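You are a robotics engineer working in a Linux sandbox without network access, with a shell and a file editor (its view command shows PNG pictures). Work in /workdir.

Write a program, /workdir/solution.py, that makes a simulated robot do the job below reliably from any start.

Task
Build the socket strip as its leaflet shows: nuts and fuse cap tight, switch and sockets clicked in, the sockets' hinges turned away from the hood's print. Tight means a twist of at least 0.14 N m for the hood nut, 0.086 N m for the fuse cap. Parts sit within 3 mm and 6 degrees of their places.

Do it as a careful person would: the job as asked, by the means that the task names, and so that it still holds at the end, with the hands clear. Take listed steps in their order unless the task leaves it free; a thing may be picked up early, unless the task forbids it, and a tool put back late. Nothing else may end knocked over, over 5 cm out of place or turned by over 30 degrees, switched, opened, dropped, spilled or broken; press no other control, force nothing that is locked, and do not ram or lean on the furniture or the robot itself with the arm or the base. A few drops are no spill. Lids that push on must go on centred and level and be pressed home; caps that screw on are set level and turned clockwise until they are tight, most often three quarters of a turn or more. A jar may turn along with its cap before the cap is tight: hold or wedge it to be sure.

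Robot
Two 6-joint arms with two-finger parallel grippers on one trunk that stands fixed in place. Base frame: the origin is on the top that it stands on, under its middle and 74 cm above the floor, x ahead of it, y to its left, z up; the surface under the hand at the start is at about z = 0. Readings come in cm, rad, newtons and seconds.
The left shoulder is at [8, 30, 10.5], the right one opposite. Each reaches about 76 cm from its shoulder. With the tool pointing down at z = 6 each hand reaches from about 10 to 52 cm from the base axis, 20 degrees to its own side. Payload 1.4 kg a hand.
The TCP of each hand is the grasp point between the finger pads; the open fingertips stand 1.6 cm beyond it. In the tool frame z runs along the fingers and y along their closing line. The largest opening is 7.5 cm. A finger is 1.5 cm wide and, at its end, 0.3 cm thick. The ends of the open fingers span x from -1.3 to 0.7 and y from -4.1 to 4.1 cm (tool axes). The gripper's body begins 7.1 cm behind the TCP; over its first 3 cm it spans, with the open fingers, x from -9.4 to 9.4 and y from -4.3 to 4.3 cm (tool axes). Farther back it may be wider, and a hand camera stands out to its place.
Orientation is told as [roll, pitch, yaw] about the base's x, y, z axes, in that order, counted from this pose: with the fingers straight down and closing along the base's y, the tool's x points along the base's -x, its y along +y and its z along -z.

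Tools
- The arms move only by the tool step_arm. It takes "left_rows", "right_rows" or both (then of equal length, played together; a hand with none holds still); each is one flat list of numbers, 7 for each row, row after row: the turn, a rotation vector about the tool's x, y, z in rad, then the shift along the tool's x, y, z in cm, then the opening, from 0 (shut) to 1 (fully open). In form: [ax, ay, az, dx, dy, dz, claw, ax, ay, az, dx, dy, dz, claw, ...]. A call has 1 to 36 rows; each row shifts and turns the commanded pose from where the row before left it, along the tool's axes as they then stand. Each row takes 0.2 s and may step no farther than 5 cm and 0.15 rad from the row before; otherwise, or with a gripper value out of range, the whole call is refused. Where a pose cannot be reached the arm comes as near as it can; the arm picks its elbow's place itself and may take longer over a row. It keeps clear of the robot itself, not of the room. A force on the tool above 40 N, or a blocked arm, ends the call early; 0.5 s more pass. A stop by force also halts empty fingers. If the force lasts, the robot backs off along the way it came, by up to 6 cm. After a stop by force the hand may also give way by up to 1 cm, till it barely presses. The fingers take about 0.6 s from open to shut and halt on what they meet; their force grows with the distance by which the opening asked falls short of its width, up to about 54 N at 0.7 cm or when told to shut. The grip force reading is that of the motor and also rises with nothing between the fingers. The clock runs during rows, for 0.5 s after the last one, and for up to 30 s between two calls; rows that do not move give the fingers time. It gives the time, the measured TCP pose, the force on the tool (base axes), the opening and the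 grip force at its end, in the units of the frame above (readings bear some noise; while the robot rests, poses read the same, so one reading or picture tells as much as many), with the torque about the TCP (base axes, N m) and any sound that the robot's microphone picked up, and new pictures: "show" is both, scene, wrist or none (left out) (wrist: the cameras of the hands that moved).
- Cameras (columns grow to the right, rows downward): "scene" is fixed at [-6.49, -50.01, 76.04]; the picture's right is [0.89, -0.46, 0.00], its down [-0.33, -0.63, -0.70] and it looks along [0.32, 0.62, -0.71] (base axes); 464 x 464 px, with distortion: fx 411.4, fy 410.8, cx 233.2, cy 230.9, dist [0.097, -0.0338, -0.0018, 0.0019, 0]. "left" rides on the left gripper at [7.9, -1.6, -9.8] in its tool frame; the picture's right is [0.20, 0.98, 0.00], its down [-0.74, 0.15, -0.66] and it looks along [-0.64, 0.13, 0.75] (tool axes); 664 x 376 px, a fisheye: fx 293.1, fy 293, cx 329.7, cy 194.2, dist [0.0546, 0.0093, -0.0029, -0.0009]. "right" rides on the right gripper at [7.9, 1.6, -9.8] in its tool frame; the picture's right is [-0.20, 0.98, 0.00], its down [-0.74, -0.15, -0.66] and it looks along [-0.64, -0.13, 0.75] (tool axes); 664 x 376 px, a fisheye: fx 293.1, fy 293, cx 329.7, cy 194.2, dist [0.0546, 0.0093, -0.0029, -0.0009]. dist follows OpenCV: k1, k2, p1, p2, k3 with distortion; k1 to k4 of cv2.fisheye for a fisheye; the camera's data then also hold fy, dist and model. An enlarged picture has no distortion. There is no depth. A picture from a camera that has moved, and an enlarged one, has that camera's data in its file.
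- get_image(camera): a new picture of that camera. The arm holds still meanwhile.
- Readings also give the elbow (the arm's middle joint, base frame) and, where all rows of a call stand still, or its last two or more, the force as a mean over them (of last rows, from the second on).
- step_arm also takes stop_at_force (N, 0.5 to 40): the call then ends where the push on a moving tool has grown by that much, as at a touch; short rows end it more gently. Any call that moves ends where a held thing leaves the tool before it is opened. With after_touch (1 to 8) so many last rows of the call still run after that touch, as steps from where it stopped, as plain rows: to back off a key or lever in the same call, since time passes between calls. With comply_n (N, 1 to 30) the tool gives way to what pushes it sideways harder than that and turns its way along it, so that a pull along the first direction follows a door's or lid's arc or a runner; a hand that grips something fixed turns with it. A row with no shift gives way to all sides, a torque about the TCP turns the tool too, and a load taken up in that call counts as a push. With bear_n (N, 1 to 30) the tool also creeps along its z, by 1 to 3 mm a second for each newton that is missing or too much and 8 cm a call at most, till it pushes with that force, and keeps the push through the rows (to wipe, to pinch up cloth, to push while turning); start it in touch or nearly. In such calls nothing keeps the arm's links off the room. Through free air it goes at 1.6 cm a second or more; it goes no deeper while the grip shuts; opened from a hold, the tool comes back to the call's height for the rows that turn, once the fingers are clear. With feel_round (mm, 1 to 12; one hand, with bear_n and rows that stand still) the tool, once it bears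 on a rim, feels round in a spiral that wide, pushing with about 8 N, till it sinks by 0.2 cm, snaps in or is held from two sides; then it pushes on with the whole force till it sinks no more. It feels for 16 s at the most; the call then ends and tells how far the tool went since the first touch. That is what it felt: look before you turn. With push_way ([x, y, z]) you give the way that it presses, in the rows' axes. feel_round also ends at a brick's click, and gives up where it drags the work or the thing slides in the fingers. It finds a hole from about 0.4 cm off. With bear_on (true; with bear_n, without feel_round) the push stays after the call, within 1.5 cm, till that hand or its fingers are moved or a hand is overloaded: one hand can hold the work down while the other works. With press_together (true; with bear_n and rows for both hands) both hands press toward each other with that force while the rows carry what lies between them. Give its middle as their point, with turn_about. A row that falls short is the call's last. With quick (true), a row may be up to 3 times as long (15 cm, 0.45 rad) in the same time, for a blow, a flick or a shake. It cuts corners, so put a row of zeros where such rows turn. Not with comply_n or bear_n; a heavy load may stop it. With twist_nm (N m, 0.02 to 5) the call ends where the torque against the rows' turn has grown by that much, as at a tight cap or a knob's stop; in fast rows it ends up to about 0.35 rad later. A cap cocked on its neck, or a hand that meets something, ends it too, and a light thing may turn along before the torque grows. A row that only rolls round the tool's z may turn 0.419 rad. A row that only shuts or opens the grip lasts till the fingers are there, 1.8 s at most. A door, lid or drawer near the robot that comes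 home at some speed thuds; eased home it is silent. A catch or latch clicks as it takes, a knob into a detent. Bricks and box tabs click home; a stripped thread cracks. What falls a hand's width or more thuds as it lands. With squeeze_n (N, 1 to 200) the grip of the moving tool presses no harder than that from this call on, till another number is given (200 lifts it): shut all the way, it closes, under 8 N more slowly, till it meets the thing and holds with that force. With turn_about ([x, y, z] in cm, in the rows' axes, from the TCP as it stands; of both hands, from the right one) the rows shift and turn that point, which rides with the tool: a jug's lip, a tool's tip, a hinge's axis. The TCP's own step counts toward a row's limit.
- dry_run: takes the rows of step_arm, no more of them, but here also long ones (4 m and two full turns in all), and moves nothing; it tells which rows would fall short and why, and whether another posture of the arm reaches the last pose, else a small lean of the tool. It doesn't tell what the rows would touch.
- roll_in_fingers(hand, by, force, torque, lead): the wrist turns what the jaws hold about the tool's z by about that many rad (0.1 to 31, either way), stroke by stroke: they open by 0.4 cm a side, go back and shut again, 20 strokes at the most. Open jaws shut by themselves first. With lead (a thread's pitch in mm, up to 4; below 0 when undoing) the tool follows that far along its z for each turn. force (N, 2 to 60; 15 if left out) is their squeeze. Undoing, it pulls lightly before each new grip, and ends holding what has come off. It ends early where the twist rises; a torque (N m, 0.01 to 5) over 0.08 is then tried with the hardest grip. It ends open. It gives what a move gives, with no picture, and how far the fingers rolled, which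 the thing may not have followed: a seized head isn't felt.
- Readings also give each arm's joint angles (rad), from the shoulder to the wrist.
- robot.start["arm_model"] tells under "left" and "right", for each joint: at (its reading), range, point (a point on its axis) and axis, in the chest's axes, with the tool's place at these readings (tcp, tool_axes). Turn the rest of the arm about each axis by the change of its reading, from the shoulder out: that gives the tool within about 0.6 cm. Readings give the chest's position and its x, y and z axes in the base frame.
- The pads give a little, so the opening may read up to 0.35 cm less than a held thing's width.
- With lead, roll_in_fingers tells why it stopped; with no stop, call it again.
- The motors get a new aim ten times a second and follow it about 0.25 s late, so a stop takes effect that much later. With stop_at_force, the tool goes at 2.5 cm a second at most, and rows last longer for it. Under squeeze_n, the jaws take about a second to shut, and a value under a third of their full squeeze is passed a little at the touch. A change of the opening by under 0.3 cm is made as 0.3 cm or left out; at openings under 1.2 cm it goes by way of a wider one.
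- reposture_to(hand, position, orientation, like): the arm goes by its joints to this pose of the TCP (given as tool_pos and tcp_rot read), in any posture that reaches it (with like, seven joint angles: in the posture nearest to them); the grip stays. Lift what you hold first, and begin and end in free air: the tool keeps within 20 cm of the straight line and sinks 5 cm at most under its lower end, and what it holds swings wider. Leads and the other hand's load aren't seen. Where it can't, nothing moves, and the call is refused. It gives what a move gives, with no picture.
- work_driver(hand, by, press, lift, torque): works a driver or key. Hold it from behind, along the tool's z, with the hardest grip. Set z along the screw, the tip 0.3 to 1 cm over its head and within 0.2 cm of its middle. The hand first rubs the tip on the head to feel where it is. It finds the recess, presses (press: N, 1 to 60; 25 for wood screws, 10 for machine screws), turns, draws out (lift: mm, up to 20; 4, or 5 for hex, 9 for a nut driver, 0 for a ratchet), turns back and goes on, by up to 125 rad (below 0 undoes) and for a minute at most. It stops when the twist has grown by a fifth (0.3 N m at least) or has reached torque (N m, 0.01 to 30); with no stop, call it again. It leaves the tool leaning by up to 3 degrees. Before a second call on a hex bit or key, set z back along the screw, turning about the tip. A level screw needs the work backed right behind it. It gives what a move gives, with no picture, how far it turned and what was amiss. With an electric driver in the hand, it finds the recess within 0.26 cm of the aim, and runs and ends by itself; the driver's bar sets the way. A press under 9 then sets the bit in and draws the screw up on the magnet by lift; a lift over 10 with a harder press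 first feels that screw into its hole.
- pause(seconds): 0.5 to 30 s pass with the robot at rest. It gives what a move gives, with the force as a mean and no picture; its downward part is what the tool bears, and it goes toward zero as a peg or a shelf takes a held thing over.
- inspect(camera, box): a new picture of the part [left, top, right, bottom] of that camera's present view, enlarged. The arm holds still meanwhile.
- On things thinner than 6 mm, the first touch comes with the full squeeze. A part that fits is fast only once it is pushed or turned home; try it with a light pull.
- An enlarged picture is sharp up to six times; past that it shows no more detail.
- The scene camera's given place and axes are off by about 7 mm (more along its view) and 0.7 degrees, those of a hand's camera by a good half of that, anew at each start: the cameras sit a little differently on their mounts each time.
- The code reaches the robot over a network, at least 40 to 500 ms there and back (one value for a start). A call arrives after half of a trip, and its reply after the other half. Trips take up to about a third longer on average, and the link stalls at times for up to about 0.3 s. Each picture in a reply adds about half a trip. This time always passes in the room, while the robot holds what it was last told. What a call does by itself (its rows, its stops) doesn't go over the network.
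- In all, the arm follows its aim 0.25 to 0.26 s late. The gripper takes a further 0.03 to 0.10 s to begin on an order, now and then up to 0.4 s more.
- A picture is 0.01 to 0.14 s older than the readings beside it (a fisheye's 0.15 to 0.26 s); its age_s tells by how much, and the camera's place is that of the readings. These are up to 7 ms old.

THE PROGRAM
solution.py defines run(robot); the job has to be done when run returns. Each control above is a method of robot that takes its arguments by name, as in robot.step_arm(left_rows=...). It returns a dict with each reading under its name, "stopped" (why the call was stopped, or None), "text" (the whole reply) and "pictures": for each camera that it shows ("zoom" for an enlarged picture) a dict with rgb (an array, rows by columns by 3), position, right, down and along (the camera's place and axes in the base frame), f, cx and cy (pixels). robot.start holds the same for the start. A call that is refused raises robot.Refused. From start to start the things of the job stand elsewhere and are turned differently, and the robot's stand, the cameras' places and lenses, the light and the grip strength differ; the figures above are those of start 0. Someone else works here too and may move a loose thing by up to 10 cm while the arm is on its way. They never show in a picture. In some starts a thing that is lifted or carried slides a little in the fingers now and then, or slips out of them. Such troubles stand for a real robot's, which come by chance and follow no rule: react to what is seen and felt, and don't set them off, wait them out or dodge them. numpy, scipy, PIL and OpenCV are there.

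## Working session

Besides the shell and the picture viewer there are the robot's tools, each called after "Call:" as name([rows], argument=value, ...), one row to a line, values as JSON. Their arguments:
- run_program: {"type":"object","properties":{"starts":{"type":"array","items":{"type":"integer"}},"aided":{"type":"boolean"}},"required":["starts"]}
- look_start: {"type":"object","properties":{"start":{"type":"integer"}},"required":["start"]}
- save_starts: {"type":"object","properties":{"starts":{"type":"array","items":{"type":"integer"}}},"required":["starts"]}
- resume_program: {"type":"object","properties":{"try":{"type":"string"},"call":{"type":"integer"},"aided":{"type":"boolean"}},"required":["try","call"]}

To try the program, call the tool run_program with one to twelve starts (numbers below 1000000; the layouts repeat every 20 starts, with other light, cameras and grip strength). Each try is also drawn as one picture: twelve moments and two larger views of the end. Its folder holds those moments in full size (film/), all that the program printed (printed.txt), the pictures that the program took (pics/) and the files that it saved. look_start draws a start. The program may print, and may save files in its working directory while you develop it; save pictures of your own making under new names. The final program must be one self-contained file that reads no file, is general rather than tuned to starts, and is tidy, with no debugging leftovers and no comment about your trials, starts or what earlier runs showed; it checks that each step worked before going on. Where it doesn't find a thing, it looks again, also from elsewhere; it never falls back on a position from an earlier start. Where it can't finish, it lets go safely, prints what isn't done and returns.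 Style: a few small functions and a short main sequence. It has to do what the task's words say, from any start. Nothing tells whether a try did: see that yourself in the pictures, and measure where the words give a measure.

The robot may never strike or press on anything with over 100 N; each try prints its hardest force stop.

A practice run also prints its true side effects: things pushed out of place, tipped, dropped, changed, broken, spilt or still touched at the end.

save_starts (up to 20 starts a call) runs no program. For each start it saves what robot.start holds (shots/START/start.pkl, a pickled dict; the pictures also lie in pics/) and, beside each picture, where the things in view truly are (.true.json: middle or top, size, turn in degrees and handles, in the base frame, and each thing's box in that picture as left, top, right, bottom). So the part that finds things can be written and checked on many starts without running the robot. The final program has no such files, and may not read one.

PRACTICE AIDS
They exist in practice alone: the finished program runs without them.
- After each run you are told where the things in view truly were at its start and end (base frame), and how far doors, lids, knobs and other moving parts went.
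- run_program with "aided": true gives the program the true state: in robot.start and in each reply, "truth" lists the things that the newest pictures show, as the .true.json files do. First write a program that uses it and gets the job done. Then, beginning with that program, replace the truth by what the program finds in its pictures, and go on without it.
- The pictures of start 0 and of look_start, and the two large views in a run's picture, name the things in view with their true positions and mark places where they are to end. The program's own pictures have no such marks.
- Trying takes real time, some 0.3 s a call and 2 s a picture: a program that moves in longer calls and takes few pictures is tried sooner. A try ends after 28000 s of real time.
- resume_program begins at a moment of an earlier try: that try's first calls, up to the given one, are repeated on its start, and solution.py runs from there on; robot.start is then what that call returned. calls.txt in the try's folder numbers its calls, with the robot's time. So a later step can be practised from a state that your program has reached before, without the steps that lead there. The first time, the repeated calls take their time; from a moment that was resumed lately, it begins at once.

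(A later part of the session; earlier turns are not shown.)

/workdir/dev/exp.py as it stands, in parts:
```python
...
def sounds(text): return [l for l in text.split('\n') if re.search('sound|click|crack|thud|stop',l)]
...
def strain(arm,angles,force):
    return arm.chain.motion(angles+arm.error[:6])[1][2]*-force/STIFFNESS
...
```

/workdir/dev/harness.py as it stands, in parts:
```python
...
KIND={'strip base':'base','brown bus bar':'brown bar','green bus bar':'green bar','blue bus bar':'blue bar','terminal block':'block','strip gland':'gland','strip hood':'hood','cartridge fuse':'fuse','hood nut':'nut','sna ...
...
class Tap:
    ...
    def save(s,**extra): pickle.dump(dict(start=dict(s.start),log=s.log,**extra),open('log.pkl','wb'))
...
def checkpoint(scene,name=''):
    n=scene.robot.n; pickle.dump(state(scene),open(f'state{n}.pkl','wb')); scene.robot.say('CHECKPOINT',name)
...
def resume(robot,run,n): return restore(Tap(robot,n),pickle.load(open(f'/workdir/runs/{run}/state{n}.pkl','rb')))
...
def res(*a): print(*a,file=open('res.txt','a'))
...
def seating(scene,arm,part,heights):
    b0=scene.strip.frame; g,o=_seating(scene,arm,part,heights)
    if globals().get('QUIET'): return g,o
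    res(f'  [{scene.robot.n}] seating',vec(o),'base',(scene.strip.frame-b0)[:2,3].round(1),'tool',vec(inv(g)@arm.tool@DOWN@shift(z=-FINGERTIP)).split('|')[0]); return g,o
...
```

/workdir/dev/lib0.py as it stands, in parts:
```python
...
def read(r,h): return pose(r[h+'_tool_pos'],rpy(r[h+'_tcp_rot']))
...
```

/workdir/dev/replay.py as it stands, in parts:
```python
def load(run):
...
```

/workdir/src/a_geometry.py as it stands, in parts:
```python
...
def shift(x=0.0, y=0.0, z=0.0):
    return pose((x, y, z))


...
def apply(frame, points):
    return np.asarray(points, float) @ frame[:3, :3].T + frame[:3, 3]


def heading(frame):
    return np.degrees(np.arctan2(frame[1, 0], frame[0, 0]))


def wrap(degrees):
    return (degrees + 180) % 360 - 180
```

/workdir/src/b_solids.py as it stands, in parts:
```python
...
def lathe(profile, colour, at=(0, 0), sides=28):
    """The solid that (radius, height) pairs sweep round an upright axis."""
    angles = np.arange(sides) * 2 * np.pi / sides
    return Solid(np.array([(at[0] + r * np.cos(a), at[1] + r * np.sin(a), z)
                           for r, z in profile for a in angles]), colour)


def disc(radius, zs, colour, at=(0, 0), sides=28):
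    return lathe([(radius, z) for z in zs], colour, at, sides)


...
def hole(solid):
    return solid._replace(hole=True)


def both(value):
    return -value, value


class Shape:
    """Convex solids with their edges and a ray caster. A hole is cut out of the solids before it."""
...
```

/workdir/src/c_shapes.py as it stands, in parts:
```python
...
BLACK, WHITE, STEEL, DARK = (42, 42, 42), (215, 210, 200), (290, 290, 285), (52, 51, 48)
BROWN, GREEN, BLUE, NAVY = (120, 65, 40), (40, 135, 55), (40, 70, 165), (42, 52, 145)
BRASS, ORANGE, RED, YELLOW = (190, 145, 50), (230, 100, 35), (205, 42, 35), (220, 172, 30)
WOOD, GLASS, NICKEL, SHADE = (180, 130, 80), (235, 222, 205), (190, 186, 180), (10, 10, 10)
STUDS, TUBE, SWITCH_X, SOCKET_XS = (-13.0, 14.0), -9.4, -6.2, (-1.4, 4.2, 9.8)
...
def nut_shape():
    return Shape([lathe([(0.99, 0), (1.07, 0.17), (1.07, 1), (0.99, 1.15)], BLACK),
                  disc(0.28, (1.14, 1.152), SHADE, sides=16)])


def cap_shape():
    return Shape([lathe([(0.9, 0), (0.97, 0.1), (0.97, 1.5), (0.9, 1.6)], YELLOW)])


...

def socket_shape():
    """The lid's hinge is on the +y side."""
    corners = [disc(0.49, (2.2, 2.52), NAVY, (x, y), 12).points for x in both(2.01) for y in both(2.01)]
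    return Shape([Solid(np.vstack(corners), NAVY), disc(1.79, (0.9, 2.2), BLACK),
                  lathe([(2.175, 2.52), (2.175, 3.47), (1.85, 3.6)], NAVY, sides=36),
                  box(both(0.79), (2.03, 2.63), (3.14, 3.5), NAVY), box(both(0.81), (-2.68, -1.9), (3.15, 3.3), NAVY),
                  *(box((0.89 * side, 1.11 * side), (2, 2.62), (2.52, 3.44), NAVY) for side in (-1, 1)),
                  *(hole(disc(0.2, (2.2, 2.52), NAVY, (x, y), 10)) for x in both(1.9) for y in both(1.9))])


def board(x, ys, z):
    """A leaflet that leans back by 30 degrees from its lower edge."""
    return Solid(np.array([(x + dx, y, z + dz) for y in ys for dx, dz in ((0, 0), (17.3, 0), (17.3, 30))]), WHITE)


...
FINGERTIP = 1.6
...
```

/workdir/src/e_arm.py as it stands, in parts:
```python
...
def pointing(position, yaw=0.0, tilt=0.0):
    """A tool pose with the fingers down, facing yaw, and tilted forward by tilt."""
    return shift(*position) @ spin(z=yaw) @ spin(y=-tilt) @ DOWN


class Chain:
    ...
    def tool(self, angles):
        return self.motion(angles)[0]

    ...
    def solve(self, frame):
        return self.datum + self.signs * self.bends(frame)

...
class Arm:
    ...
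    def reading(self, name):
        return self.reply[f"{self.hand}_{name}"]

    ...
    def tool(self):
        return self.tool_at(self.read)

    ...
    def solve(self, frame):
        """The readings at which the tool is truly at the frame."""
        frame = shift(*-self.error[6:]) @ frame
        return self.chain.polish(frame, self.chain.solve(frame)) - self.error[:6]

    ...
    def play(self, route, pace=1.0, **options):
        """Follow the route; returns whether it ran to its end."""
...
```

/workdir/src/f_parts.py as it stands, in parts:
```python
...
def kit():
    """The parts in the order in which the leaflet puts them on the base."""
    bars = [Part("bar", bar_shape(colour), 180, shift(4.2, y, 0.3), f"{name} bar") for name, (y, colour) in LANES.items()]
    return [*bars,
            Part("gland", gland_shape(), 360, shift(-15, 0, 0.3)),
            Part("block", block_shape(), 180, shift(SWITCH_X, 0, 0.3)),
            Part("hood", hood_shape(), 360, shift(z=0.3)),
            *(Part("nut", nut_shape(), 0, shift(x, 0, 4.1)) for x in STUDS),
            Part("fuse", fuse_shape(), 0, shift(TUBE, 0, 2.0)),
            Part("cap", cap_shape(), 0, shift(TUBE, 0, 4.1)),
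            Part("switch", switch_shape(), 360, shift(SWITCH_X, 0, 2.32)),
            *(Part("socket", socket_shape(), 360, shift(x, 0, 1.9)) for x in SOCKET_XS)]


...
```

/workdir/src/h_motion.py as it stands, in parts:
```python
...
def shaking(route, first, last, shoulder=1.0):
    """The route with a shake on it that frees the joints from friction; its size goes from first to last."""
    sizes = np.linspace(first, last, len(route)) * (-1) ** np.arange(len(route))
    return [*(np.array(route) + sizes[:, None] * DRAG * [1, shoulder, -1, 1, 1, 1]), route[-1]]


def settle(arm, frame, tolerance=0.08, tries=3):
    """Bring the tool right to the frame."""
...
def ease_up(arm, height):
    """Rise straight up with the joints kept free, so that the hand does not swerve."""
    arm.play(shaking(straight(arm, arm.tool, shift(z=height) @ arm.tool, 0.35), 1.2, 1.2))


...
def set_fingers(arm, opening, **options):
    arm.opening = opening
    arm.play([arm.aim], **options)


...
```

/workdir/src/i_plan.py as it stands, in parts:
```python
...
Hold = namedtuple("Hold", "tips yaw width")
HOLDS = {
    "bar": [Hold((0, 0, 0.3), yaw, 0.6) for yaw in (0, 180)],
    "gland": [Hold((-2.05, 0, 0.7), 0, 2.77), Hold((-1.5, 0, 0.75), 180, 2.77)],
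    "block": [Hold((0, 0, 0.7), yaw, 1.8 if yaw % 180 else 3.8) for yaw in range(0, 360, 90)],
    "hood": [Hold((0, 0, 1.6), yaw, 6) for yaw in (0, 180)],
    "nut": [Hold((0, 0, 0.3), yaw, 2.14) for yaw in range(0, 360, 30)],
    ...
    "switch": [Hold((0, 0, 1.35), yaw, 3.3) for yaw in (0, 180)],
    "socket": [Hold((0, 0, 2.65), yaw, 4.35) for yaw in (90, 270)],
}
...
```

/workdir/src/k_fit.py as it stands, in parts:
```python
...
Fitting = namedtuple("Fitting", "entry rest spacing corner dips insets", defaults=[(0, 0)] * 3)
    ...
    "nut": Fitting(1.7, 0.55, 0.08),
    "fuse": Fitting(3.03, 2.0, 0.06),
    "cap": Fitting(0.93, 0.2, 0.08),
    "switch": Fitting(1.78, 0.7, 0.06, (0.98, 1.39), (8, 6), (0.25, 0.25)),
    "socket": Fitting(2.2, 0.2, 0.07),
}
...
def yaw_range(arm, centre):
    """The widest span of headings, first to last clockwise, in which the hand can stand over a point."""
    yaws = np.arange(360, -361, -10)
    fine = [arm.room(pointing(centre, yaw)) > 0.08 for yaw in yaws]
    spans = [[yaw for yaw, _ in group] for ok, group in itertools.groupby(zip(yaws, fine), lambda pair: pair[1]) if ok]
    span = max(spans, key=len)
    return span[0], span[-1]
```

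```bash
cd /workdir && cat dev/prod.py dev/harness.py dev/exp.py dev/plan_all.py dev/survey.py dev/fake.py solution.py
```

```text
# loads the production modules into the caller's globals:  exec(open('/workdir/dev/prod.py').read())
import glob,pickle,json,sys,os,time
sys.path.insert(0,'/workdir/dev')
_src=globals().get('SRC','/workdir/src')
for _f in sorted(glob.glob(_src+'/[a-z]_*.py')): exec(compile(open(_f).read(),_f,'exec'))
from mont import mont
np.set_printoptions(precision=3,suppress=True,linewidth=200)
def draw(pic,body,others=(),im=None,k=1.5,gain=1.):
    if im is None: im=cv2.convertScaleAbs(cv2.resize(pic.rgb,None,fx=k,fy=k,interpolation=cv2.INTER_CUBIC),alpha=gain)
    e=outline(pic,body,others,spacing=4,limit=3000)
    if len(e.points)<2: return im
    o,s=edge_offsets(pic,body.frame,e,3); ok=(s*np.exp(-.5*(o/1.6)**2)).max(1)
    for p,g in zip((pic.pixels(apply(body.frame,e.points))+.5)*k-.5,ok):
        cv2.circle(im,tuple(np.round(p*16).astype(int)),12,(0,255,255) if g>.3 else (255,0,255),-1,cv2.LINE_AA,4)
    return im
def truth(s):
    out=[]
    for c in ('scene','left','right'):
        for t in json.load(open(f'/workdir/shots/{s%20}/pics/000_{c}.true.json'))['things']:
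            if not any(o['name']==t['name'] and o['centre']==t['centre'] for o in out): out.append(t)
    return out
class Recorder:
    """wraps the robot and logs every call"""
    def __init__(s,robot): s.robot=robot; s.start=robot.start; s.Refused=robot.Refused; s.log=[]
    def __getattr__(s,name):
        f=getattr(s.robot,name)
        def call(**k):
            r=f(**k); s.log.append((name,k,dict(r))); return r
        return call
    def save(s,**extra): pickle.dump(dict(start=dict(s.start),log=s.log,**extra),open('log.pkl','wb'))
# dev helpers for runs: exec after prod.py
KIND={'strip base':'base','brown bus bar':'brown bar','green bus bar':'green bar','blue bus bar':'blue bar','terminal block':'block','strip gland':'gland','strip hood':'hood','cartridge fuse':'fuse','hood nut':'nut','snap-in socket':'socket','rocker switch':'switch','fuse cap':'cap'}
def part_frame(t):
    n=KIND[t['name']]; F=shift(*t['centre'][:2])@spin(z=t['yaw'])
    if n=='gland': F=F@spin(z=90)@shift(x=1.31)
    if n=='fuse': F=F@shift(z=.4)
    return F
def station(scene):
    x,y=scene.strip.frame[:2,3]
    if len(scene.fixtures)==3: scene.add_workplace(shift(49.6,6.3) if x<28 else shift(54.8,11.5 if y<17 else 21.5 if y<25 else 31.5))
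def aided(scene,things):
    _aided(scene,things)
    if scene.strip.frame is not None: station(scene)
def _aided(scene,things):
    for t in things:
        if t['name'] in KIND:
            for p in scene.parts:
                if p.name==KIND[t['name']] and p.frame is None:
                    p.frame=part_frame(t); scene.calibration.forget(p,.3,3)
                    if p.kind=='fuse': scene.holder.frame=flat(p.frame); scene.calibration.forget(scene.holder,.3,3)
                    break
class Tap:
    """wraps the robot: counts and logs calls"""
    def __init__(s,robot,first=0): s.robot=robot; s.start=robot.start; s.Refused=robot.Refused; s.n=first; s.log=[]; s.real={}; s.f=open('trace.txt','w')
    def __getattr__(s,name):
        f=getattr(s.robot,name)
        def call(**k):
            t0=time.time(); r=f(**k); s.truth=r.get('truth') or getattr(s,'__dict__').get('truth'); s.real[name]=s.real.get(name,0)+time.time()-t0; s.n+=1; s.log.append((s.n,name,k,dict(r)))
            if name not in('inspect','dry_run','get_image'):
                keep=[l for l in r['text'].split('\n') if not re.match(r'(t|left_\w+|right_\w+|(left|right)_joint angles|chest \w+|truth):',l)]
                h='left' if 'left_rows' in k or k.get('hand')=='left' else 'right'
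                o={a:(len(b)//7 if 'rows' in a else b) for a,b in k.items()}
                s.say(name,o,'t',r.get('t'),r.get(h+'_tool_pos'),'F',r.get(h+'_ft_force'),'w',r.get(h+'_gripper_width'),' | '.join(keep)[:600])
            return r
        return call
    def say(s,*a): print(f'[{s.n}]',*a,file=s.f,flush=True)
    def save(s,**extra): pickle.dump(dict(start=dict(s.start),log=s.log,**extra),open('log.pkl','wb'))
import re
def state(scene):
    P=scene.parts; C=scene.calibration
    return dict(start=scene.first,arms=[dict(error=a.error,mount=a.mount,aim=a.aim,command=a.command,opening=a.opening,grip=a.grip,load=P.index(a.load) if a.load else None) for a in scene.arms],
        frames=[p.frame for p in P],seats=[p.seat for p in P],seated=[P.index(p) for p in scene.seated],spread=C.spread.copy())
def checkpoint(scene,name=''):
    n=scene.robot.n; pickle.dump(state(scene),open(f'state{n}.pkl','wb')); scene.robot.say('CHECKPOINT',name)
def restore(robot,st):
    now=robot.start; robot.start=st['start']; scene=Scene(robot); scene.first=st['start']; P=scene.parts
    for a,d in zip(scene.arms,st['arms']):
        a.__dict__.update(d); a.load=P[d['load']] if d['load'] is not None else None
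        if now is not None and 'left_tool_pos' in now: a.note(now)
    for p,s in zip(P,st['seats']): p.seat=s
    for i in st['seated']: scene.seat(P[i])
    for p,f in zip(P,st['frames']): p.frame=f
    scene.calibration.spread=st['spread']; station(scene)
    return scene
def resume(robot,run,n): return restore(Tap(robot,n),pickle.load(open(f'/workdir/runs/{run}/state{n}.pkl','rb')))
def fresh(robot):
    scene=Scene(Tap(robot)); scene.first=dict(robot.start); return scene
_match=Scene.match
def match(self,picture,body,spread):
    fit=_match(self,picture,body,spread); name=[p.name for p in self.parts if p.shape is body.shape]; name=(name or ['x'])[0].replace(' ','_')
    d=twist(inv(body.frame)@fit.frame)
    if hasattr(self.robot,'say'):
        self.robot.say(f'  fit {name} q={fit.quality:.2f} n={fit.count} d={d[:3].round(2)} {np.degrees(d[3:]).round(1)}')
        b=body._replace(frame=fit.frame); picture.im=draw(picture,b,self.around(picture,b),getattr(picture,'im',None),k=1)
        cv2.imwrite(f'fit{self.robot.n:04d}.jpg',picture.im[...,::-1],[1,90])
    return fit
Scene.match=match
def quick_start(robot):
    scene=fresh(robot); aided(scene,robot.start['truth']); T=scene.robot; L,R=scene.arms
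    for A in (L,R):
        A.reset_aim(); park(A); T.say('fingers',find_fingers(A.picture(apply(A.tool,[0,0,0]),5.6)))
    aided(scene,[t for t in T.get_image(camera='scene')['truth'] if t['name'] in KIND and all(p.frame is None or norm(p.frame[:2,3]-part_frame(t)[:2,3])>1 for p in scene.parts)])
    for A,views in ((R,((60,22),(10,18))),(L,((-20,0),(-80,-6)))):
        clear_way(scene,A)
        for yaw,dx in views:
            p=apply(scene.strip.frame,[0,0,13])+[0,-dx,0]; d=p-A.chain.foot; p=A.chain.foot+d*[*[min(1,42/norm(d[:2]))]*2,1]
            travel(A,raised(A,pointing(p,yaw))); scene.look(A,scene.strip)
    return scene
def res(*a): print(*a,file=open('res.txt','a'))
def vec(F):
    e=twist(F); return '(%+.0f %+.0f %+.0f|%+.1f %+.1f %+.1f)'%(*e[:3]*100,*np.degrees(e[3:]))
_sight=sight
def sight(scene,arm):
    b0=scene.strip.frame; g=_sight(scene,arm)
    res(f'  [{scene.robot.n}] sight',vec(inv(g)@arm.tool@arm.grip),'base',(scene.strip.frame-b0)[:2,3].round(1),'w',arm.width); return g
_seating=seating
def seating(scene,arm,part,heights):
    b0=scene.strip.frame; g,o=_seating(scene,arm,part,heights)
    if globals().get('QUIET'): return g,o
    res(f'  [{scene.robot.n}] seating',vec(o),'base',(scene.strip.frame-b0)[:2,3].round(1),'tool',vec(inv(g)@arm.tool@DOWN@shift(z=-FINGERTIP)).split('|')[0]); return g,o
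_pick=pick
def pick(scene,part,grip):
    res(f'[{scene.robot.n}] pick',part.name,grip.arm.hand,'cost %.1f'%grip.cost,'yaw',grip.hold.yaw,'tilt %.0f'%np.degrees(np.arccos(-grip.tool[2,2])),'to',grip.goal[:2,3].round()); _pick(scene,part,grip)
    res('   grip off',vec(grip.tool@grip.arm.grip),'w',grip.arm.width)
def heard(arm): return [l for l in arm.reply['text'].split('\n') if not re.match(r'(t|left_[\w ]+|right_[\w ]+|chest \w+|truth|(left|right) joints allow.*):',l)]
_peck=peck
def peck(arm,goal,spot,way):
    p=_peck(arm,goal,spot,way); print('%+.0f%+.0f:%.0f/%.0f%s'%(*p*100,arm.reading('ft_force')[2],heard(arm) or ''),end=' ',file=open('res.txt','a')); return p

def tr(scene,part,near=None):
    """truth of the part and the strip from the newest picture"""
    out=''; T=scene.robot.__dict__.get('truth') or []; near=apply(scene.strip.frame@part.seat,(0,0,0)) if near is None else near
    c=[t for t in T if KIND.get(t['name'])==part.name]
    for t in sorted(c,key=lambda t:norm(np.array(t['centre'])-near))[:1]: out+=f"T{t['centre']} z{t['foot_top_z']} yaw{t['yaw']:.0f} tilt{t['tilt']}"
    for t in T:
        if t['name']=='strip base': out+=f" B{t['centre'][:2]}{t['yaw']:.0f}"
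    return out
SKIP=['bar','gland','block']
def zlog(scene,arm,part): return vec(inv(scene.strip.frame@part.seat)@arm.tool@arm.grip)
def refresh(scene,part):
    T=scene.robot.get_image(camera='scene')['truth']
    for p in scene.lying():
        c=[part_frame(t) for t in T if KIND.get(t['name'])==p.name]
        c=[f for f in c if f[2,3]<1 and all(o is p or o.name!=p.name or norm((o.frame-f)[:2,3])>1 for o in scene.lying())]
        if c and p is not scene.strip and p.kind!='nut' and p.kind!='socket':
            f=min(c,key=lambda f:norm((f-p.frame)[:2,3]))
            if norm((f-p.frame)[:2,3])>1: res('moved',p.name); p.frame=f; scene.calibration.forget(p,.3,3)
def sounds(text): return [l for l in text.split('\n') if re.search('sound|click|crack|thud|stop',l)]
def wrench(arm,point):
    m=arm.chain.motion(arm.read+arm.error[:6])[1]; w=np.linalg.solve(m.T,(arm.aim-arm.read)*STIFFNESS)
    return np.r_[w[:3],(w[3:]+np.cross(arm.tool[:3,3]-point,w[:3]))/100]
def strain(arm,angles,force):
    return arm.chain.motion(angles+arm.error[:6])[1][2]*-force/STIFFNESS
def assemble(scene):
    for part in scene.kit:
        if part in scene.seated or part.kind in SKIP or part is scene.kit[6]: continue
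        checkpoint(scene,part.name); refresh(scene,part)
        try: arm=fetch(scene,part)
        except Failure as e:
            res('FAIL',e)
            if part.kind=='hood': return
            continue
        checkpoint(scene,'held')
        try: insert(scene,arm); ok=True
        except Failure as e: ok=False; res(e)
        res('  inserted',ok,zlog(scene,arm,part),heard(arm),tr(scene,part))
        if not ok and part.kind=='hood': return
        if part.kind=='hood':
            scene.strip.frame=flat(arm.tool@arm.grip@inv(part.seat)); let_go(arm); scene.seat(part); continue
        if part.kind in('nut','cap'):
            sight(scene,arm); res('   ',tr(scene,part)); screw_test(scene,arm,part,True)
        elif part.kind=='socket':
            sight(scene,arm); res('   ',tr(scene,part))
            for F in (6,12,20,30):
                s=sounds(press(arm,(arm.tool@arm.grip)[:3,3],F)); sight(scene,arm); res('  press',F,s,tr(scene,part))
                if part is scene.kit[-3]:
                    a=arm.tool; ease_up(arm,.7); f=arm.reading('ft_force'); sight(scene,arm); res('  pull',f,tr(scene,part)); settle(arm,a)
            let_go(arm)
        else: let_go(arm)
        if part.kind=='switch':
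            for F in (10,22,36):
                g,off=seating(scene,arm,part,[0,.5]); res('   ',tr(scene,part)); yaw=heading(arm.tool@DOWN); set_fingers(arm,0,squeeze_n=10)
                top=pointing(apply(g,(0,0,2.42+FINGERTIP)),yaw); settle(arm,shift(z=1)@top); move(arm,shift(z=-.1)@top,.3)
                res('  press',F,sounds(press(arm,apply(arm.tool,(0,0,FINGERTIP)),F)),vec(inv(top)@arm.tool)); ease_up(arm,.7); set_fingers(arm,4.4)
                g,off=seating(scene,arm,part,[0,.5]); res('   ',tr(scene,part))
                grasp=pointing(apply(g,(0,0,1.83+FINGERTIP)),yaw); settle(arm,grasp); set_fingers(arm,0,squeeze_n=15); w=arm.width; ease_up(arm,.6)
                seating(scene,arm,part,[0,.5]); res('  pull w',w,arm.width,tr(scene,part)); settle(arm,grasp); set_fingers(arm,4.4); ease_up(arm,1.2)
        seating(scene,arm,part,[-.5,0,.5,1]); res('   ',tr(scene,part))
        scene.seat(part)
def rest(robot):
    scene=quick_start(robot); T=scene.robot
    try: assemble(scene)
    except Failure as e: print('FAIL',e)
    finally: T.save(); res({k:round(v) for k,v in T.real.items()},'cpu',round(time.process_time()))

def stroke(scene,arm,part,g,off,F,span,down,step,tw):
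    hold=HOLDS[part.kind][0]
    c=g[:3,3]+[0,0,hold.tips[2]+FINGERTIP+max(off[2,3],0)]
    first,last=yaw_range(arm,c); mid=(first+last)/2; half=min((first-last)/2,span/2)
    now=heading(arm.tool@DOWN); now=mid+wrap(now-mid)
    arm.play([arm.solve(pointing(c,y)) for y in np.linspace(now,mid+half,2+int(abs(now-mid-half)/8))])
    settle(arm,pointing(c,mid+half),.07,2); set_fingers(arm,0,squeeze_n=F); w=arm.width
    r=[arm.solve(pointing(c,y)) for y in np.arange(mid+half,mid-half,-step)]; r=[q+strain(arm,q,down) for q in r]
    if down>4: arm.play([r[0]]*2)
    T=scene.robot; n=len(T.log); ok=arm.play(shaking(r,1.0,1.0) if step>3 else r,twist_nm=tw); rep=[l[3] for l in T.log[n:] if l[1]=='step_arm'][-1]
    turned=wrap(mid+half-heading(arm.tool@DOWN)-100)+100
    arm.play([arm.read]); set_fingers(arm,hold.width+1.2); y0=yaw_of(scene,part)
    g,off=seating(scene,arm,part,[0,.35])
    res(f'   {F}N down{down} tw{tw} w{w} hand {turned:.0f}/{2*half:.0f} part {wrap(y0-yaw_of(scene,part)-100)+100:.0f}',rep[arm.hand+'_ft_torque'][2],rep[arm.hand+'_ft_force'],(rep['stopped'] or '')[:70],sounds(rep['text'])[1:],'z%.2f'%off[2,3],tr(scene,part))
    return g,off,wrap(y0-yaw_of(scene,part)-100)+100
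def yaw_of(scene,part):
    m=re.search(r'yaw(-?\d+).* B\[.*\](-?\d+)',tr(scene,part)); return float(m[1])-float(m[2]) if m else np.nan
def screw_test(scene,arm,part,destroy):
    global QUIET
    hold=HOLDS[part.kind][0]; arm.play([arm.read]); arm.load=None; set_fingers(arm,hold.width+1.2); checkpoint(scene,'screw')
    g,off=seating(scene,arm,part,[0,.35]); res('      ',tr(scene,part)); QUIET=True
    for k in range(16):
        g,off,went=stroke(scene,arm,part,g,off,FREE,220,3,7.5,.1)
        if k>1 and went<20: break
    checkpoint(scene,'snug')
    for F,tw in [(10,.06),(15,.1),(20,.15),(25,.2),(30,.25),(40,.35),(50,.5),(54,.8)]: g,off,_=stroke(scene,arm,part,g,off,F,36,12,1,tw)
    QUIET=False; ease_up(arm,2.5)
exec(open('/workdir/dev/prod.py').read()); exec(open('/workdir/dev/harness.py').read())
def world(s):
    class R: start=pickle.load(open(f'/workdir/shots/{s}/start.pkl','rb'))
    scene=Scene(R); aided(scene,truth(s)); return scene
def plan(s,verbose=False):
    scene=world(s); out=[]
    for part in scene.kit:
        if part.frame is None: out.append(part.kind+'?'); scene.seat(part); continue
        txt=part.kind+':'
        for k in range(3):
            seaters=seating_grips(scene,part); g=taking(scene,part,part.frame,seaters)
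            if g: txt+=g[0].arm.hand[0].upper()+'%.0f'%g[0].cost; break
            g=relay_grips(scene,part,seaters)
            if not g: txt+='NONE(%d)'%len(seaters); break
            txt+='%s%.0f,%.0f/%.0f>'%(g[0].arm.hand[0],np.degrees(np.arcsin(g[0].tool[2,0])),np.degrees(np.arcsin(g[0].tool[2,1])),g[0].cost); part.frame=g[0].goal
        out.append(txt); scene.seat(part)
    return f'{s} '+' '.join(out)
if __name__=='__main__':
    from multiprocessing import Pool
    for l in Pool(2).map(plan,[int(a) for a in sys.argv[1:]] or range(20)): print(l)
# offline: calibrated survey recordings
exec(open('/workdir/dev/prod.py').read()); exec(open('/workdir/dev/harness.py').read())
def load_survey(s,calibrate=True):
    D=pickle.load(open(f'/workdir/runs/013_start{s}/log.pkl','rb'))
    class R: start=D['start']
    scene=Scene(R); arms={a.hand:a for a in scene.arms}; pics=[]
    for name,k,r in D['log']:
        if 'left_tool_pos' in r:
            for a in arms.values(): a.note(r)
        if name=='inspect' and k['camera'] in arms: pics.append(HandPicture(arms[k['camera']],r['pictures']['zoom']))
    for a in scene.arms:
        z=[p for p in pics if p.arm is a]; find_fingers(max(z,key=lambda p:p.f))
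    for p in pics: p.update()
    if calibrate:
        aided(scene,truth(s))
        for p in sorted(pics,key=lambda p:-p.f):
            for part in [scene.strip,scene.kit[5]]+[q for q in scene.kit if q.kind in('socket','bar')]:
                p.update()
                if part.frame is not None and p.holds(p.pixels(part.middle[None]),20).all(): scene.measure(p,part)
        for p in pics: p.update()
    return D,scene,pics
def topview(pics,z,x0,x1,y0,y1,s=8):
    X,Y=np.meshgrid(np.arange(x1,x0,-1/s),np.arange(y1,y0,-1/s),indexing='ij'); P=np.stack([X,Y,np.full_like(X,z)],-1).reshape(-1,3)
    best=np.zeros(len(P)); out=np.zeros((len(P),3),np.uint8)
    for p in pics:
        seen=apply(inv(p.frame),P); uv=p.pixels(P); ok=p.holds(uv)&(seen[:,2]>1)
        d=P-p.eye; w=ok*(-d[:,2]/norm(d,axis=1))**3
        m=np.zeros(p.rgb.shape[:2],np.uint8)
        for sol in hand_shape(p.width).solids:
            q=apply(p.tool,sol.points); q=q[apply(inv(p.frame),q)[:,2]>.6]
            if len(q)>2: cv2.fillConvexPoly(m,cv2.convexHull(p.pixels(q).astype(np.int32)),1)
        g=uv.reshape(*X.shape,2).astype(np.float32)
        w=w*(cv2.remap(cv2.dilate(m,np.ones((9,9))),g,None,cv2.INTER_NEAREST).ravel()==0)
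        c=cv2.remap(p.rgb,g,None,cv2.INTER_LINEAR).reshape(-1,3); out[w>best]=c[w>best]; best=np.maximum(best,w)
    im=out.reshape(*X.shape,3); ov=im.copy()
    for x in range(int(np.ceil(x0/10))*10,int(x1),10): cv2.line(ov,(0,int((x1-x)*s)),(9999,int((x1-x)*s)),(255,0,0)); cv2.putText(im,str(x),(2,int((x1-x)*s)-2),0,.45,(255,255,0))
    for y in range(int(np.ceil(y0/10))*10,int(y1),10): cv2.line(ov,(int((y1-y)*s),0),(int((y1-y)*s),9999),(255,0,0)); cv2.putText(im,str(y),(int((y1-y)*s)+2,12),0,.45,(255,255,0))
    return cv2.addWeighted(im,.7,ov,.3,0)
# replays a recorded run: Fake(run) answers each call with the recorded reply
class Done(Exception): pass
class Fake:
    class Refused(Exception): pass
    def __init__(s,run):
        D=pickle.load(open(f'/workdir/runs/{run}/log.pkl','rb')); s.start=D['start']; s.log=list(D['log'])
    def __getattr__(s,name):
        def call(**k):
            if not s.log: raise Done
            n,nm,kk,r=s.log.pop(0); assert nm==name,(n,nm,name); return r
        return call
exec(open('/workdir/dev/prod.py').read()); exec(open('/workdir/dev/harness.py').read())
exec(open('/workdir/dev/exp.py').read())
def run(robot):
    global FREE
    x,y=[t for t in robot.start['truth'] if t['name']=='strip base'][0]['centre'][:2]
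    FREE=4 if y>20 else 7
    SKIP.extend(['fuse','cap','switch','socket'] if y>20 else ['nut','switch','socket'] if y>15 else ['nut','fuse','cap'] if y>12 else ['fuse','cap','socket'])
    rest(robot)
```

View /workdir/start0/pics/000_scene.png

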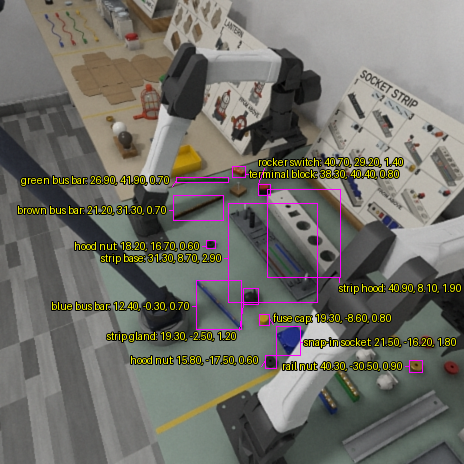

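```bash
cd /workdir && for r in 030_start15 030_start3 030_start10; do echo == $r; cut -c1-260 runs/$r/res.txt | tail -45; grep CHECKPOINT runs/$r/trace.txt; done
```

```text
== 030_start15
[18] pick hood left cost 1.2 yaw 0 tilt 0 to [31. 21.]
   grip off (-1 +1 +17|-0.0 +0.1 -0.4) w 5.97
  [26] sight (-10 -802 +619|-0.2 +0.4 +0.0) base [ 0.1 -0.1] w 5.97
+0-4:110/-1 +4-12:66/1 +0-10:65/6 +0-6:66/4 +7-17:8/1   inserted True (+8 -16 +2|-0.0 -0.1 +0.2) [] T[31.0, 21.4, 2.2] z[0.3, 4.1] yaw-78 tilt0 B[30.9, 21.4]-78
[38] pick nut left cost 1.2 yaw 0 tilt 0 to [34.  7.]
   grip off (+7 +2 -15|-1.0 +0.1 +1.6) w 1.99
  [46] sight (-22 +19 +250|+0.6 +0.1 -1.0) base [-0.1  0.1] w 1.99
-1-4:149/4 -5-0:129/-0 -3+4:62/-1   inserted True (+11 +8 +47|-0.3 +0.1 -0.2) [] T[33.8, 7.6, 5.3] z[4.7, 5.9] yaw71 tilt1 B[30.9, 21.4]-78
  [50] sight (+15 +4 +54|-0.5 +0.3 +0.0) base [ 0. -0.] w 1.99
    T[33.8, 7.6, 5.3] z[4.7, 5.9] yaw71 tilt1 B[30.9, 21.4]-78
  [53] seating (+13 +3 +53|-0.1 -3.3 -0.1) base [0. 0.] tool (+5 +3 +104
       T[33.8, 7.7, 5.2] z[4.6, 5.8] yaw71 tilt0 B[30.9, 21.4]-78
   4N down3 tw0.1 w2.09 hand 217/220 part 0 0.06 [4.2, -2.8, 4.0]  [] z0.39 T[33.8, 7.9, 5.1] z[4.5, 5.7] yaw-141 tilt0 B[31.0, 21.6]-78
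   4N down3 tw0.1 w2.07 hand 217/220 part 0 0.07 [1.7, -0.7, 3.2]  [] z0.40 T[33.8, 8.2, 5.1] z[4.5, 5.7] yaw3 tilt0 B[31.0, 21.9]-78
   4N down3 tw0.1 w2.07 hand 217/220 part 0 0.03 [0.5, 0.0, 1.4]  [] z0.34 T[33.7, 8.3, 5.0] z[4.4, 5.6] yaw147 tilt0 B[31.0, 22.0]-79
   10N down12 tw0.06 w2.13 hand 34/36 part 0 0.07 [0.3, 2.1, 8.5]  [] z0.32 T[33.8, 8.3, 5.0] z[4.4, 5.6] yaw124 tilt0 B[31.0, 22.0]-79
   15N down12 tw0.1 w2.07 hand 34/36 part 0 0.04 [0.4, 0.0, 11.2]  [] z0.32 T[33.7, 8.2, 5.0] z[4.4, 5.6] yaw92 tilt0 B[31.0, 21.9]-79
   20N down12 tw0.15 w2.05 hand 34/36 part 0 0.1 [1.4, -0.3, 11.5]  [] z0.33 T[33.7, 8.1, 5.0] z[4.4, 5.6] yaw58 tilt0 B[31.0, 21.9]-79
   25N down12 tw0.2 w2.05 hand 34/36 part 0 0.07 [0.3, 1.1, 10.8]  [] z0.32 T[33.7, 8.0, 5.0] z[4.4, 5.6] yaw23 tilt0 B[31.0, 21.8]-79
   30N down12 tw0.25 w2.05 hand 34/36 part 0 0.06 [-0.4, 2.4, 10.8]  [] z0.36 T[33.7, 7.9, 5.0] z[4.4, 5.6] yaw-11 tilt0 B[31.0, 21.7]-79
   40N down12 tw0.35 w2.05 hand 34/36 part 0 0.07 [0.3, -0.5, 11.4]  [] z0.34 T[33.6, 7.8, 5.0] z[4.4, 5.6] yaw-45 tilt0 B[31.0, 21.6]-79
   50N down12 tw0.5 w2.05 hand 34/36 part 0 0.09 [-2.4, 1.7, 10.1]  [] z0.32 T[33.6, 7.8, 5.0] z[4.4, 5.6] yaw-79 tilt0 B[31.0, 21.5]-79
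   54N down12 tw0.8 w2.05 hand 34/36 part 0 0.08 [1.0, 0.1, 10.8]  [] z0.30 T[33.6, 7.7, 5.0] z[4.4, 5.6] yaw-114 tilt0 B[31.0, 21.4]-79
  [151] seating (+0 -4 +40|-0.1 +2.5 +0.7) base [-0.1  0. ] tool (+14 +28 +238
    T[33.6, 7.7, 5.0] z[4.4, 5.6] yaw-114 tilt0 B[31.0, 21.4]-79
{'reposture_to': 3, 'step_arm': 614, 'inspect': 50, 'get_image': 4, 'dry_run': 2} cpu 14
[16] CHECKPOINT hood
[24] CHECKPOINT held
[36] CHECKPOINT nut
[44] CHECKPOINT held
[52] CHECKPOINT screw
[77] CHECKPOINT snug
== 030_start3
[18] pick hood left cost 1.1 yaw 0 tilt 0 to [33. 19.]
   grip off (-4 +1 +0|+0.2 -0.0 -0.1) w 5.98
  [28] sight (-26 -813 +591|-0.9 +0.8 +0.2) base [ 0.  -0.2] w 5.98
+4+0:196/4 -0-8:196/5 +2-3:193/6 +8-7:129/1 +5-7:69/-1 +9-1:60/6 +9+6:34/2 +21+7:29/5 +0+9:2/3   inserted True (+1 +10 +2|-0.2 +0.1 -0.0) [] T[33.1, 19.2, 2.2] z[0.3, 4.1] yaw-86 tilt0 B[33.1, 19.2]-86
[44] pick fuse left cost 1.0 yaw 30 tilt 0 to [33. 28.]
   grip off (-12 -9 +29|-1.1 +0.8 -1.0) w 0.52
  [53] sight (-5 -10 +377|-0.0 +0.6 +0.1) base [-0.1  0.1] w 0.52
+1-5:242/0 -5-1:178/2   inserted True (-6 -3 +182|+0.4 +0.0 +0.1) [] T[32.5, 28.6, 5.4] z[3.8, 7.0] yaw64 tilt1 B[33.1, 19.2]-86
  [59] seating (+5 +6 +45|+1.5 -2.0 +0.0) base [-0.  0.] tool (-4 +7 +550
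    T[32.5, 28.6, 4.0] z[2.4, 5.6] yaw67 tilt0 B[33.1, 19.2]-86
[61] pick cap left cost 1.5 yaw 30 tilt 0 to [33. 29.]
   grip off (-19 -13 +69|+2.0 -3.4 -0.9) w 1.85
  [69] sight (-14 +14 +191|+0.9 -0.3 -0.6) base [-0.   0.1] w 1.84
-2-7:117/7 -3-3:95/5 +1+8:96/4 +6-9:100/6 +0+12:96/5 -13-4:94/6 +7-14:100/6   [78] sight (-11 +10 +192|+0.2 +0.2 +0.0) base [ 0.  -0.1] w 1.84
-6-7:120/5 +8-3:99/7 -4+10:96/6 +7-12:98/7 +3+8:96/4 -10-3:96/5 +14-3:74/5   [87] sight (-14 -12 +85|-0.4 +1.3 +0.4) base [-0.2  0.3] w 1.84
-16+3:20/0   inserted True (-23 -2 +76|+0.6 -0.5 +0.2) [] T[32.3, 28.8, 5.7] z[4.9, 6.5] yaw60 tilt0 B[32.9, 19.4]-87
  [89] sight (-13 -13 +87|-0.0 -0.4 -0.2) base [-0.1 -0.1] w 1.84
    T[32.3, 28.8, 5.7] z[4.9, 6.5] yaw60 tilt0 B[32.9, 19.4]-87
  [92] seating (-8 -12 +90|+2.1 -3.9 -0.3) base [-0. -0.] tool (-2 -5 +97
       T[32.3, 28.8, 5.6] z[4.8, 6.4] yaw60 tilt0 B[32.8, 19.4]-87
   7N down3 tw0.1 w1.96 hand 217/220 part 0 0.05 [2.5, -0.4, 1.6]  [] z0.85 T[32.4, 29.0, 5.5] z[4.7, 6.3] yaw-149 tilt0 B[32.9, 19.6]-87
   7N down3 tw0.1 w1.94 hand 217/220 part 0 0.02 [1.3, 1.3, 0.1]  [] z0.82 T[32.2, 29.1, 5.4] z[4.6, 6.2] yaw2 tilt0 B[32.8, 19.7]-87
   7N down3 tw0.1 w1.87 hand 217/220 part 0 -0.04 [-1.0, 1.3, -0.1]  [] z0.72 T[32.1, 29.1, 5.3] z[4.5, 6.1] yaw146 tilt0 B[32.7, 19.7]-87
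   10N down12 tw0.06 w1.93 hand 34/36 part 0 0.06 [3.8, -0.7, 9.1]  [] z0.68 T[32.1, 29.0, 5.3] z[4.5, 6.1] yaw119 tilt0 B[32.7, 19.6]-87
   15N down12 tw0.1 w1.89 hand 34/36 part 0 0.07 [-2.0, 1.0, 9.3]  [] z0.69 T[32.2, 28.9, 5.3] z[4.5, 6.1] yaw92 tilt0 B[32.7, 19.5]-87
   20N down12 tw0.15 w1.85 hand 34/36 part 0 0.02 [0.2, 0.3, 9.1]  [] z0.71 T[32.2, 28.8, 5.2] z[4.4, 6.0] yaw57 tilt0 B[32.7, 19.4]-87
   25N down12 tw0.2 w1.87 hand 34/36 part 0 0.04 [3.3, 0.5, 11.1]  [] z0.69 T[32.2, 28.7, 5.2] z[4.4, 6.0] yaw23 tilt0 B[32.8, 19.3]-87
   30N down12 tw0.25 w1.87 hand 34/36 part 0 0.05 [0.2, 0.5, 10.1]  [] z0.66 T[32.3, 28.6, 5.2] z[4.4, 6.0] yaw-11 tilt0 B[32.8, 19.3]-87
   40N down12 tw0.35 w1.89 hand 34/36 part 0 0.06 [0.5, 0.2, 10.1]  [] z0.64 T[32.3, 28.6, 5.2] z[4.4, 6.0] yaw-45 tilt0 B[32.8, 19.2]-87
   50N down12 tw0.5 w1.87 hand 34/36 part 0 0.09 [0.2, 0.3, 11.1]  [] z0.66 T[32.3, 28.5, 5.2] z[4.4, 6.0] yaw-79 tilt0 B[32.8, 19.1]-87
   54N down12 tw0.8 w1.87 hand 34/36 part 0 0.05 [-1.0, 2.0, 9.7]  [] z0.61 T[32.3, 28.4, 5.2] z[4.4, 6.0] yaw-113 tilt0 B[32.8, 19.0]-87
  [185] seating (-3 +23 +67|-2.5 -0.6 +2.3) base [-0.   0.1] tool (-2 +19 +322
    T[32.3, 28.4, 5.2] z[4.4, 6.0] yaw-113 tilt0 B[32.8, 19.0]-87
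{'reposture_to': 3, 'step_arm': 797, 'inspect': 60, 'get_image': 6, 'dry_run': 2} cpu 16
[16] CHECKPOINT hood
[26] CHECKPOINT held
[42] CHECKPOINT fuse
[51] CHECKPOINT held
[59] CHECKPOINT cap
[67] CHECKPOINT held
[91] CHECKPOINT screw
[114] CHECKPOINT snug
== 030_start10
FAIL no hand can take the hood
{'reposture_to': 2, 'step_arm': 24, 'inspect': 13, 'get_image': 2} cpu 3
[16] CHECKPOINT hood
```

```bash
cd /workdir && python3 - <<'E'
import re
def sub(f,a,b):
    s=open(f).read(); assert a in s,(f,a); open(f,'w').write(s.replace(a,b))
sub('src/c_shapes.py','lathe([(0.9, 0), (0.97, 0.1), (0.97, 1.5), (0.9, 1.6)], YELLOW)','disc(0.97, (0, 1.6), YELLOW)')
sub('src/c_shapes.py','''lathe([(0.99, 0), (1.07, 0.17), (1.07, 1), (0.99, 1.15)], BLACK),
                  disc(0.28, (1.14, 1.152), SHADE, sides=16)''','''disc(1.05, (0, 1.2), BLACK), disc(0.28, (1.19, 1.202), SHADE, sides=16)''')
s=open('src/c_shapes.py').read()
a=s.index('def socket_shape'); b=s.index('def board')
s=s[:a]+'''def socket_shape():
    """The lid's hinge is on the +y side."""
    corners = [disc(0.49, (2.33, 2.65), NAVY, (x, y), 12).points for x in both(2.01) for y in both(2.01)]
    return Shape([Solid(np.vstack(corners), NAVY), disc(1.79, (1, 2.33), BLACK),
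                  lathe([(2.175, 2.65), (2.175, 3.6), (1.85, 3.73)], NAVY, sides=36),
                  box(both(0.79), (2.03, 2.63), (3.27, 3.63), NAVY), box(both(0.81), (-2.68, -1.9), (3.28, 3.43), NAVY),
                  *(box((0.89 * side, 1.11 * side), (2, 2.62), (2.65, 3.57), NAVY) for side in (-1, 1)),
                  *(hole(disc(0.2, (2.33, 2.65), NAVY, (x, y), 10)) for x in both(1.9) for y in both(1.9))])


'''+s[b:]
open('src/c_shapes.py','w').write(s)
sub('src/f_parts.py','shift(TUBE, 0, 2.0)','shift(TUBE, 0, 2.4)')
sub('src/f_parts.py','shift(x, 0, 1.9))','shift(x, 0, 1.77))')
sub('src/k_fit.py','"fuse": Fitting(3.03, 2.0, 0.06)','"fuse": Fitting(2.63, 1.6, 0.06)')
sub('src/k_fit.py','"socket": Fitting(2.2, 0.2, 0.07)','"socket": Fitting(1.33, 0.2, 0.07)')
sub('src/i_plan.py','Hold((0, 0, 2.65), yaw, 4.35)','Hold((0, 0, 2.95), yaw, 4.35)')
E
grep -n "socket" runs/030_start14/res.txt | head; python3 - <<'E'
import json
T=json.load(open('/workdir/shots/0/pics/000_scene.true.json'))
for t in T['things']:
    if t['name'] in('snap-in socket','hood nut','fuse cap'): print(t)
E
cat > dev/exp2.py <<'E'
def angles_of(scene,part):
    T=scene.robot.truth; near=apply(scene.strip.frame@part.seat,(0,0,0))
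    p=min([t for t in T if KIND.get(t['name'])==part.name],key=lambda t:norm(np.array(t['centre'])-near)); b=[t for t in T if t['name']=='strip base'][0]
    return p['yaw']-b['yaw'],b['yaw'],p['foot_top_z'],b['centre'][:2]
def stroke(scene,arm,part,g,off,F,span,down,step,tw):
    hold=HOLDS[part.kind][0]; a0=angles_of(scene,part)
    c=g[:3,3]+[0,0,hold.tips[2]+FINGERTIP+max(off[2,3],0)]
    first,last=yaw_range(arm,c); mid=(first+last)/2; half=min((first-last)/2,span/2)
    now=heading(arm.tool@DOWN); now=mid+wrap(now-mid)
    arm.play([arm.solve(pointing(c,y)) for y in np.linspace(now,mid+half,2+int(abs(now-mid-half)/8))])
    settle(arm,pointing(c,mid+half),.07,2); set_fingers(arm,0,squeeze_n=F); w=arm.width
    r=[arm.solve(pointing(c,y)) for y in np.arange(mid+half,mid-half,-step)]; r=[q+strain(arm,q,down) for q in r]
    if down>4: arm.play([r[0]]*2)
    t0=arm.reading('ft_torque')[2]; j0=(arm.aim-arm.read)[5]
    T=scene.robot; n=len(T.log); ok=arm.play(shaking(r,1.0,1.0) if step>3 else r,twist_nm=tw); rep=[l[3] for l in T.log[n:] if l[1]=='step_arm'][-1]
    turned=wrap(mid+half-heading(arm.tool@DOWN)-100)+100; j1=(arm.aim-arm.read)[5]
    arm.play([arm.read]); set_fingers(arm,hold.width+1.2)
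    g,off=seating(scene,arm,part,[0,.35]); a1=angles_of(scene,part); went=wrap(a0[0]-a1[0]-100)+100
    res(f'[{T.n}] {F}N down{down} tw{tw} hand {turned:.0f}/{2*half:.0f} part {went:.1f} strip {a1[1]-a0[1]:.1f}',t0,rep[arm.hand+'_ft_torque'][2],'J6 %.3f %.3f'%(j0*10,j1*10) if ok else '',(rep['stopped'] or '')[:90],sounds(rep['text'])[1:],'z%.2f'%off[2,3],a1[2],a1[3])
    return g,off,went
def screw_end(scene,arm,part,FREE):
    global QUIET
    g,off=seating(scene,arm,part,[0,.35]); QUIET=True
    for k in range(16):
        g,off,went=stroke(scene,arm,part,g,off,FREE,220,3,7.5,.1)
        if went<20: break
    checkpoint(scene,'snug')
    for F,tw,down in [(10,.06,12),(15,.1,12),(20,.15,12),(25,.2,12),(30,.25,12),(40,.35,20),(50,.5,30),(54,.8,30),(54,1.2,30)]: g,off,_=stroke(scene,arm,part,g,off,F,36,down,1,tw)
    QUIET=False; ease_up(arm,2.5)
E
cat > solution.py <<'E'
exec(open('/workdir/dev/prod.py').read()); exec(open('/workdir/dev/harness.py').read())
exec(open('/workdir/dev/exp.py').read()); exec(open('/workdir/dev/exp2.py').read())
def run(robot):
    x,y=[t for t in robot.start['truth'] if t['name']=='strip base'][0]['centre'][:2]
    nut=y>20.5
    scene=resume(robot,*(('030_start15',77) if nut else ('030_start3',114)))
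    part=scene.kit[7 if nut else 9]
    try: screw_end(scene,scene.arms[0],part,7)
    finally: scene.robot.save()
E
```

```text
34:[124] pick socket right cost 0.6 yaw 270 tilt 0 to [17. -8.]
36:[137] pick socket left cost 1.6 yaw 90 tilt 0 to [30. 14.]
60:[181] pick socket right cost 0.7 yaw 90 tilt 0 to [ 17. -10.]
62:[195] pick socket left cost 1.7 yaw 90 tilt 0 to [31.  8.]
63:FAIL the fingers missed the socket
64:[204] pick socket right cost 0.9 yaw 270 tilt 0 to [ 37. -16.]
66:[218] pick socket right cost 0.7 yaw 270 tilt 0 to [ 27. -12.]
68:[232] pick socket left cost 5.1 yaw 90 tilt 0 to [31.  3.]
{'name': 'hood nut', 'centre': [15.8, -17.5, 0.6], 'size': [2.2, 2.1, 1.2], 'yaw': 98.0, 'tilt': 0, 'foot_top_z': [0.0, 1.2], 'box': [265, 355, 276, 368]}
{'name': 'hood nut', 'centre': [18.2, 16.7, 0.6], 'size': [2.2, 2.1, 1.2], 'yaw': -29.0, 'tilt': 0, 'foot_top_z': [0.0, 1.2], 'box': [206, 240, 215, 248]}
{'name': 'snap-in socket', 'centre': [21.5, -16.2, 1.8], 'size': [5.0, 5.2, 3.7], 'yaw': 88.0, 'tilt': 0, 'foot_top_z': [0.0, 3.7], 'box': [276, 326, 300, 355]}
{'name': 'snap-in socket', 'centre': [31.3, -14.9, 1.8], 'size': [5.0, 5.2, 3.7], 'yaw': 122.0, 'tilt': 0, 'foot_top_z': [0.0, 3.7]}
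{'name': 'snap-in socket', 'centre': [39.4, -18.5, 1.8], 'size': [5.0, 5.2, 3.7], 'yaw': -104.0, 'tilt': 0, 'foot_top_z': [0.0, 3.7]}
{'name': 'fuse cap', 'centre': [19.3, -8.6, 0.8], 'size': [2.0, 1.9, 1.6], 'yaw': -79.0, 'tilt': 0, 'foot_top_z': [0.0, 1.6], 'box': [259, 314, 269, 325]}
```

Call:
resume_program(try="030_start15", call=77, aided=true)

```text
start 15: the program crashed; ended at 411 s after 63 calls; force stops 0; side effects: st hood is still touched; picture: runs/031_start15/film.png
truly, at the start (base frame, cm): strip base middle [31.2, 21.4, 2.9], turned -78.0 degrees; brown bus bar middle [12.5, 42.4, 0.7], turned 102.0 degrees; green bus bar middle [36.1, 49.5, 0.7], turned 12.0 degrees; blue bus bar middle [25.4, 42.8, 0.7], turned 175.0 degrees; terminal block middle [18.0, 14.3, 0.8], turned -124.0 degrees; strip gland middle [50.8, 42.0, 1.2], turned 177.0 degrees; strip hood middle [45.7, 18.1, 1.9], turned -101.0 degrees; cartridge fuse middle [42.5, 43.2, 2.0], turned -60.0 degrees; hood nut middle [44.0, -1.9, 0.6], turned 110.0 degrees; hood nut middle [21.1, 8.6, 0.6], turned 43.0 degrees; snap-in socket middle [13.2, 2.6, 1.8], turned -22.0 degrees; snap-in socket middle [22.6, 0.7, 1.8], turned 88.0 degrees; snap-in socket middle [36.9, -3.0, 1.8], turned -94.0 degrees; rocker switch middle [25.1, -7.0, 1.4], turned -20.0 degrees; fuse cap middle [29.4, 0.0, 0.8], turned -30.0 degrees; rail nut middle [40.3, -20.5, 0.9], turned -90.0 degrees
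truly, at the end (base frame, cm): strip base middle [35.7, 23.3, 2.9], turned -96.0 degrees; brown bus bar middle [12.5, 42.4, 0.7], turned 102.0 degrees; green bus bar middle [36.1, 49.5, 0.7], turned 12.0 degrees; blue bus bar middle [25.4, 42.8, 0.7], turned 175.0 degrees; terminal block middle [18.0, 14.3, 0.8], turned -124.0 degrees; strip gland middle [50.8, 42.0, 1.2], turned 177.0 degrees; strip hood middle [35.7, 23.2, 2.2], turned -96.0 degrees; cartridge fuse middle [42.5, 43.2, 2.0], turned -60.0 degrees; hood nut middle [44.0, -1.9, 0.6], turned 110.0 degrees; hood nut middle [34.2, 9.3, 4.7], turned 35.0 degrees; snap-in socket middle [13.2, 2.6, 1.8], turned -22.0 degrees; snap-in socket middle [22.6, 0.7, 1.8], turned 88.0 degrees; snap-in socket middle [36.9, -3.0, 1.8], turned -94.0 degrees; fuse cap middle [29.4, 0.0, 0.8], turned -30.0 degrees; socket lid middle [36.7, -3.0, 3.5], turned to -0.0 degrees (shut 0.0, open 115.0); socket lid middle [22.8, 0.6, 3.5], turned to -0.0 degrees (shut 0.0, open 115.0)
truly, parts that move: socket lid turns from 0 (shut) to 115 (open) degrees: -0 at the start, -0 to -0 on the way, -0 at the end; socket lid turns from 0 (shut) to 115 (open) degrees: -0 at the start, -0 to -0 on the way, -0 at the end; socket lid turns from 0 (shut) to 115 (open) degrees: -0 at the start, -0 to -0 on the way, -0 at the end
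Traceback (most recent call last):
  File "solution.py", line 8, in run
    try: screw_end(scene,scene.arms[0],part,7)
         ~~~~~~~~~^^^^^^^^^^^^^^^^^^^^^^^^^^^^
  File "<string>", line 25, in screw_end
  File "<string>", line 18, in stroke
  File "<string>", line 88, in seating
  File "/workdir/src/k_fit.py", line 40, in seating
    picture, strip = look_at_seat(scene, arm, part)
                     ~~~~~~~~~~~~^^^^^^^^^^^^^^^^^^
  File "/workdir/src/k_fit.py", line 26, in look_at_seat
    raise Failure("the strip is not where it was")
<run_path>.Failure: the strip is not where it was
```

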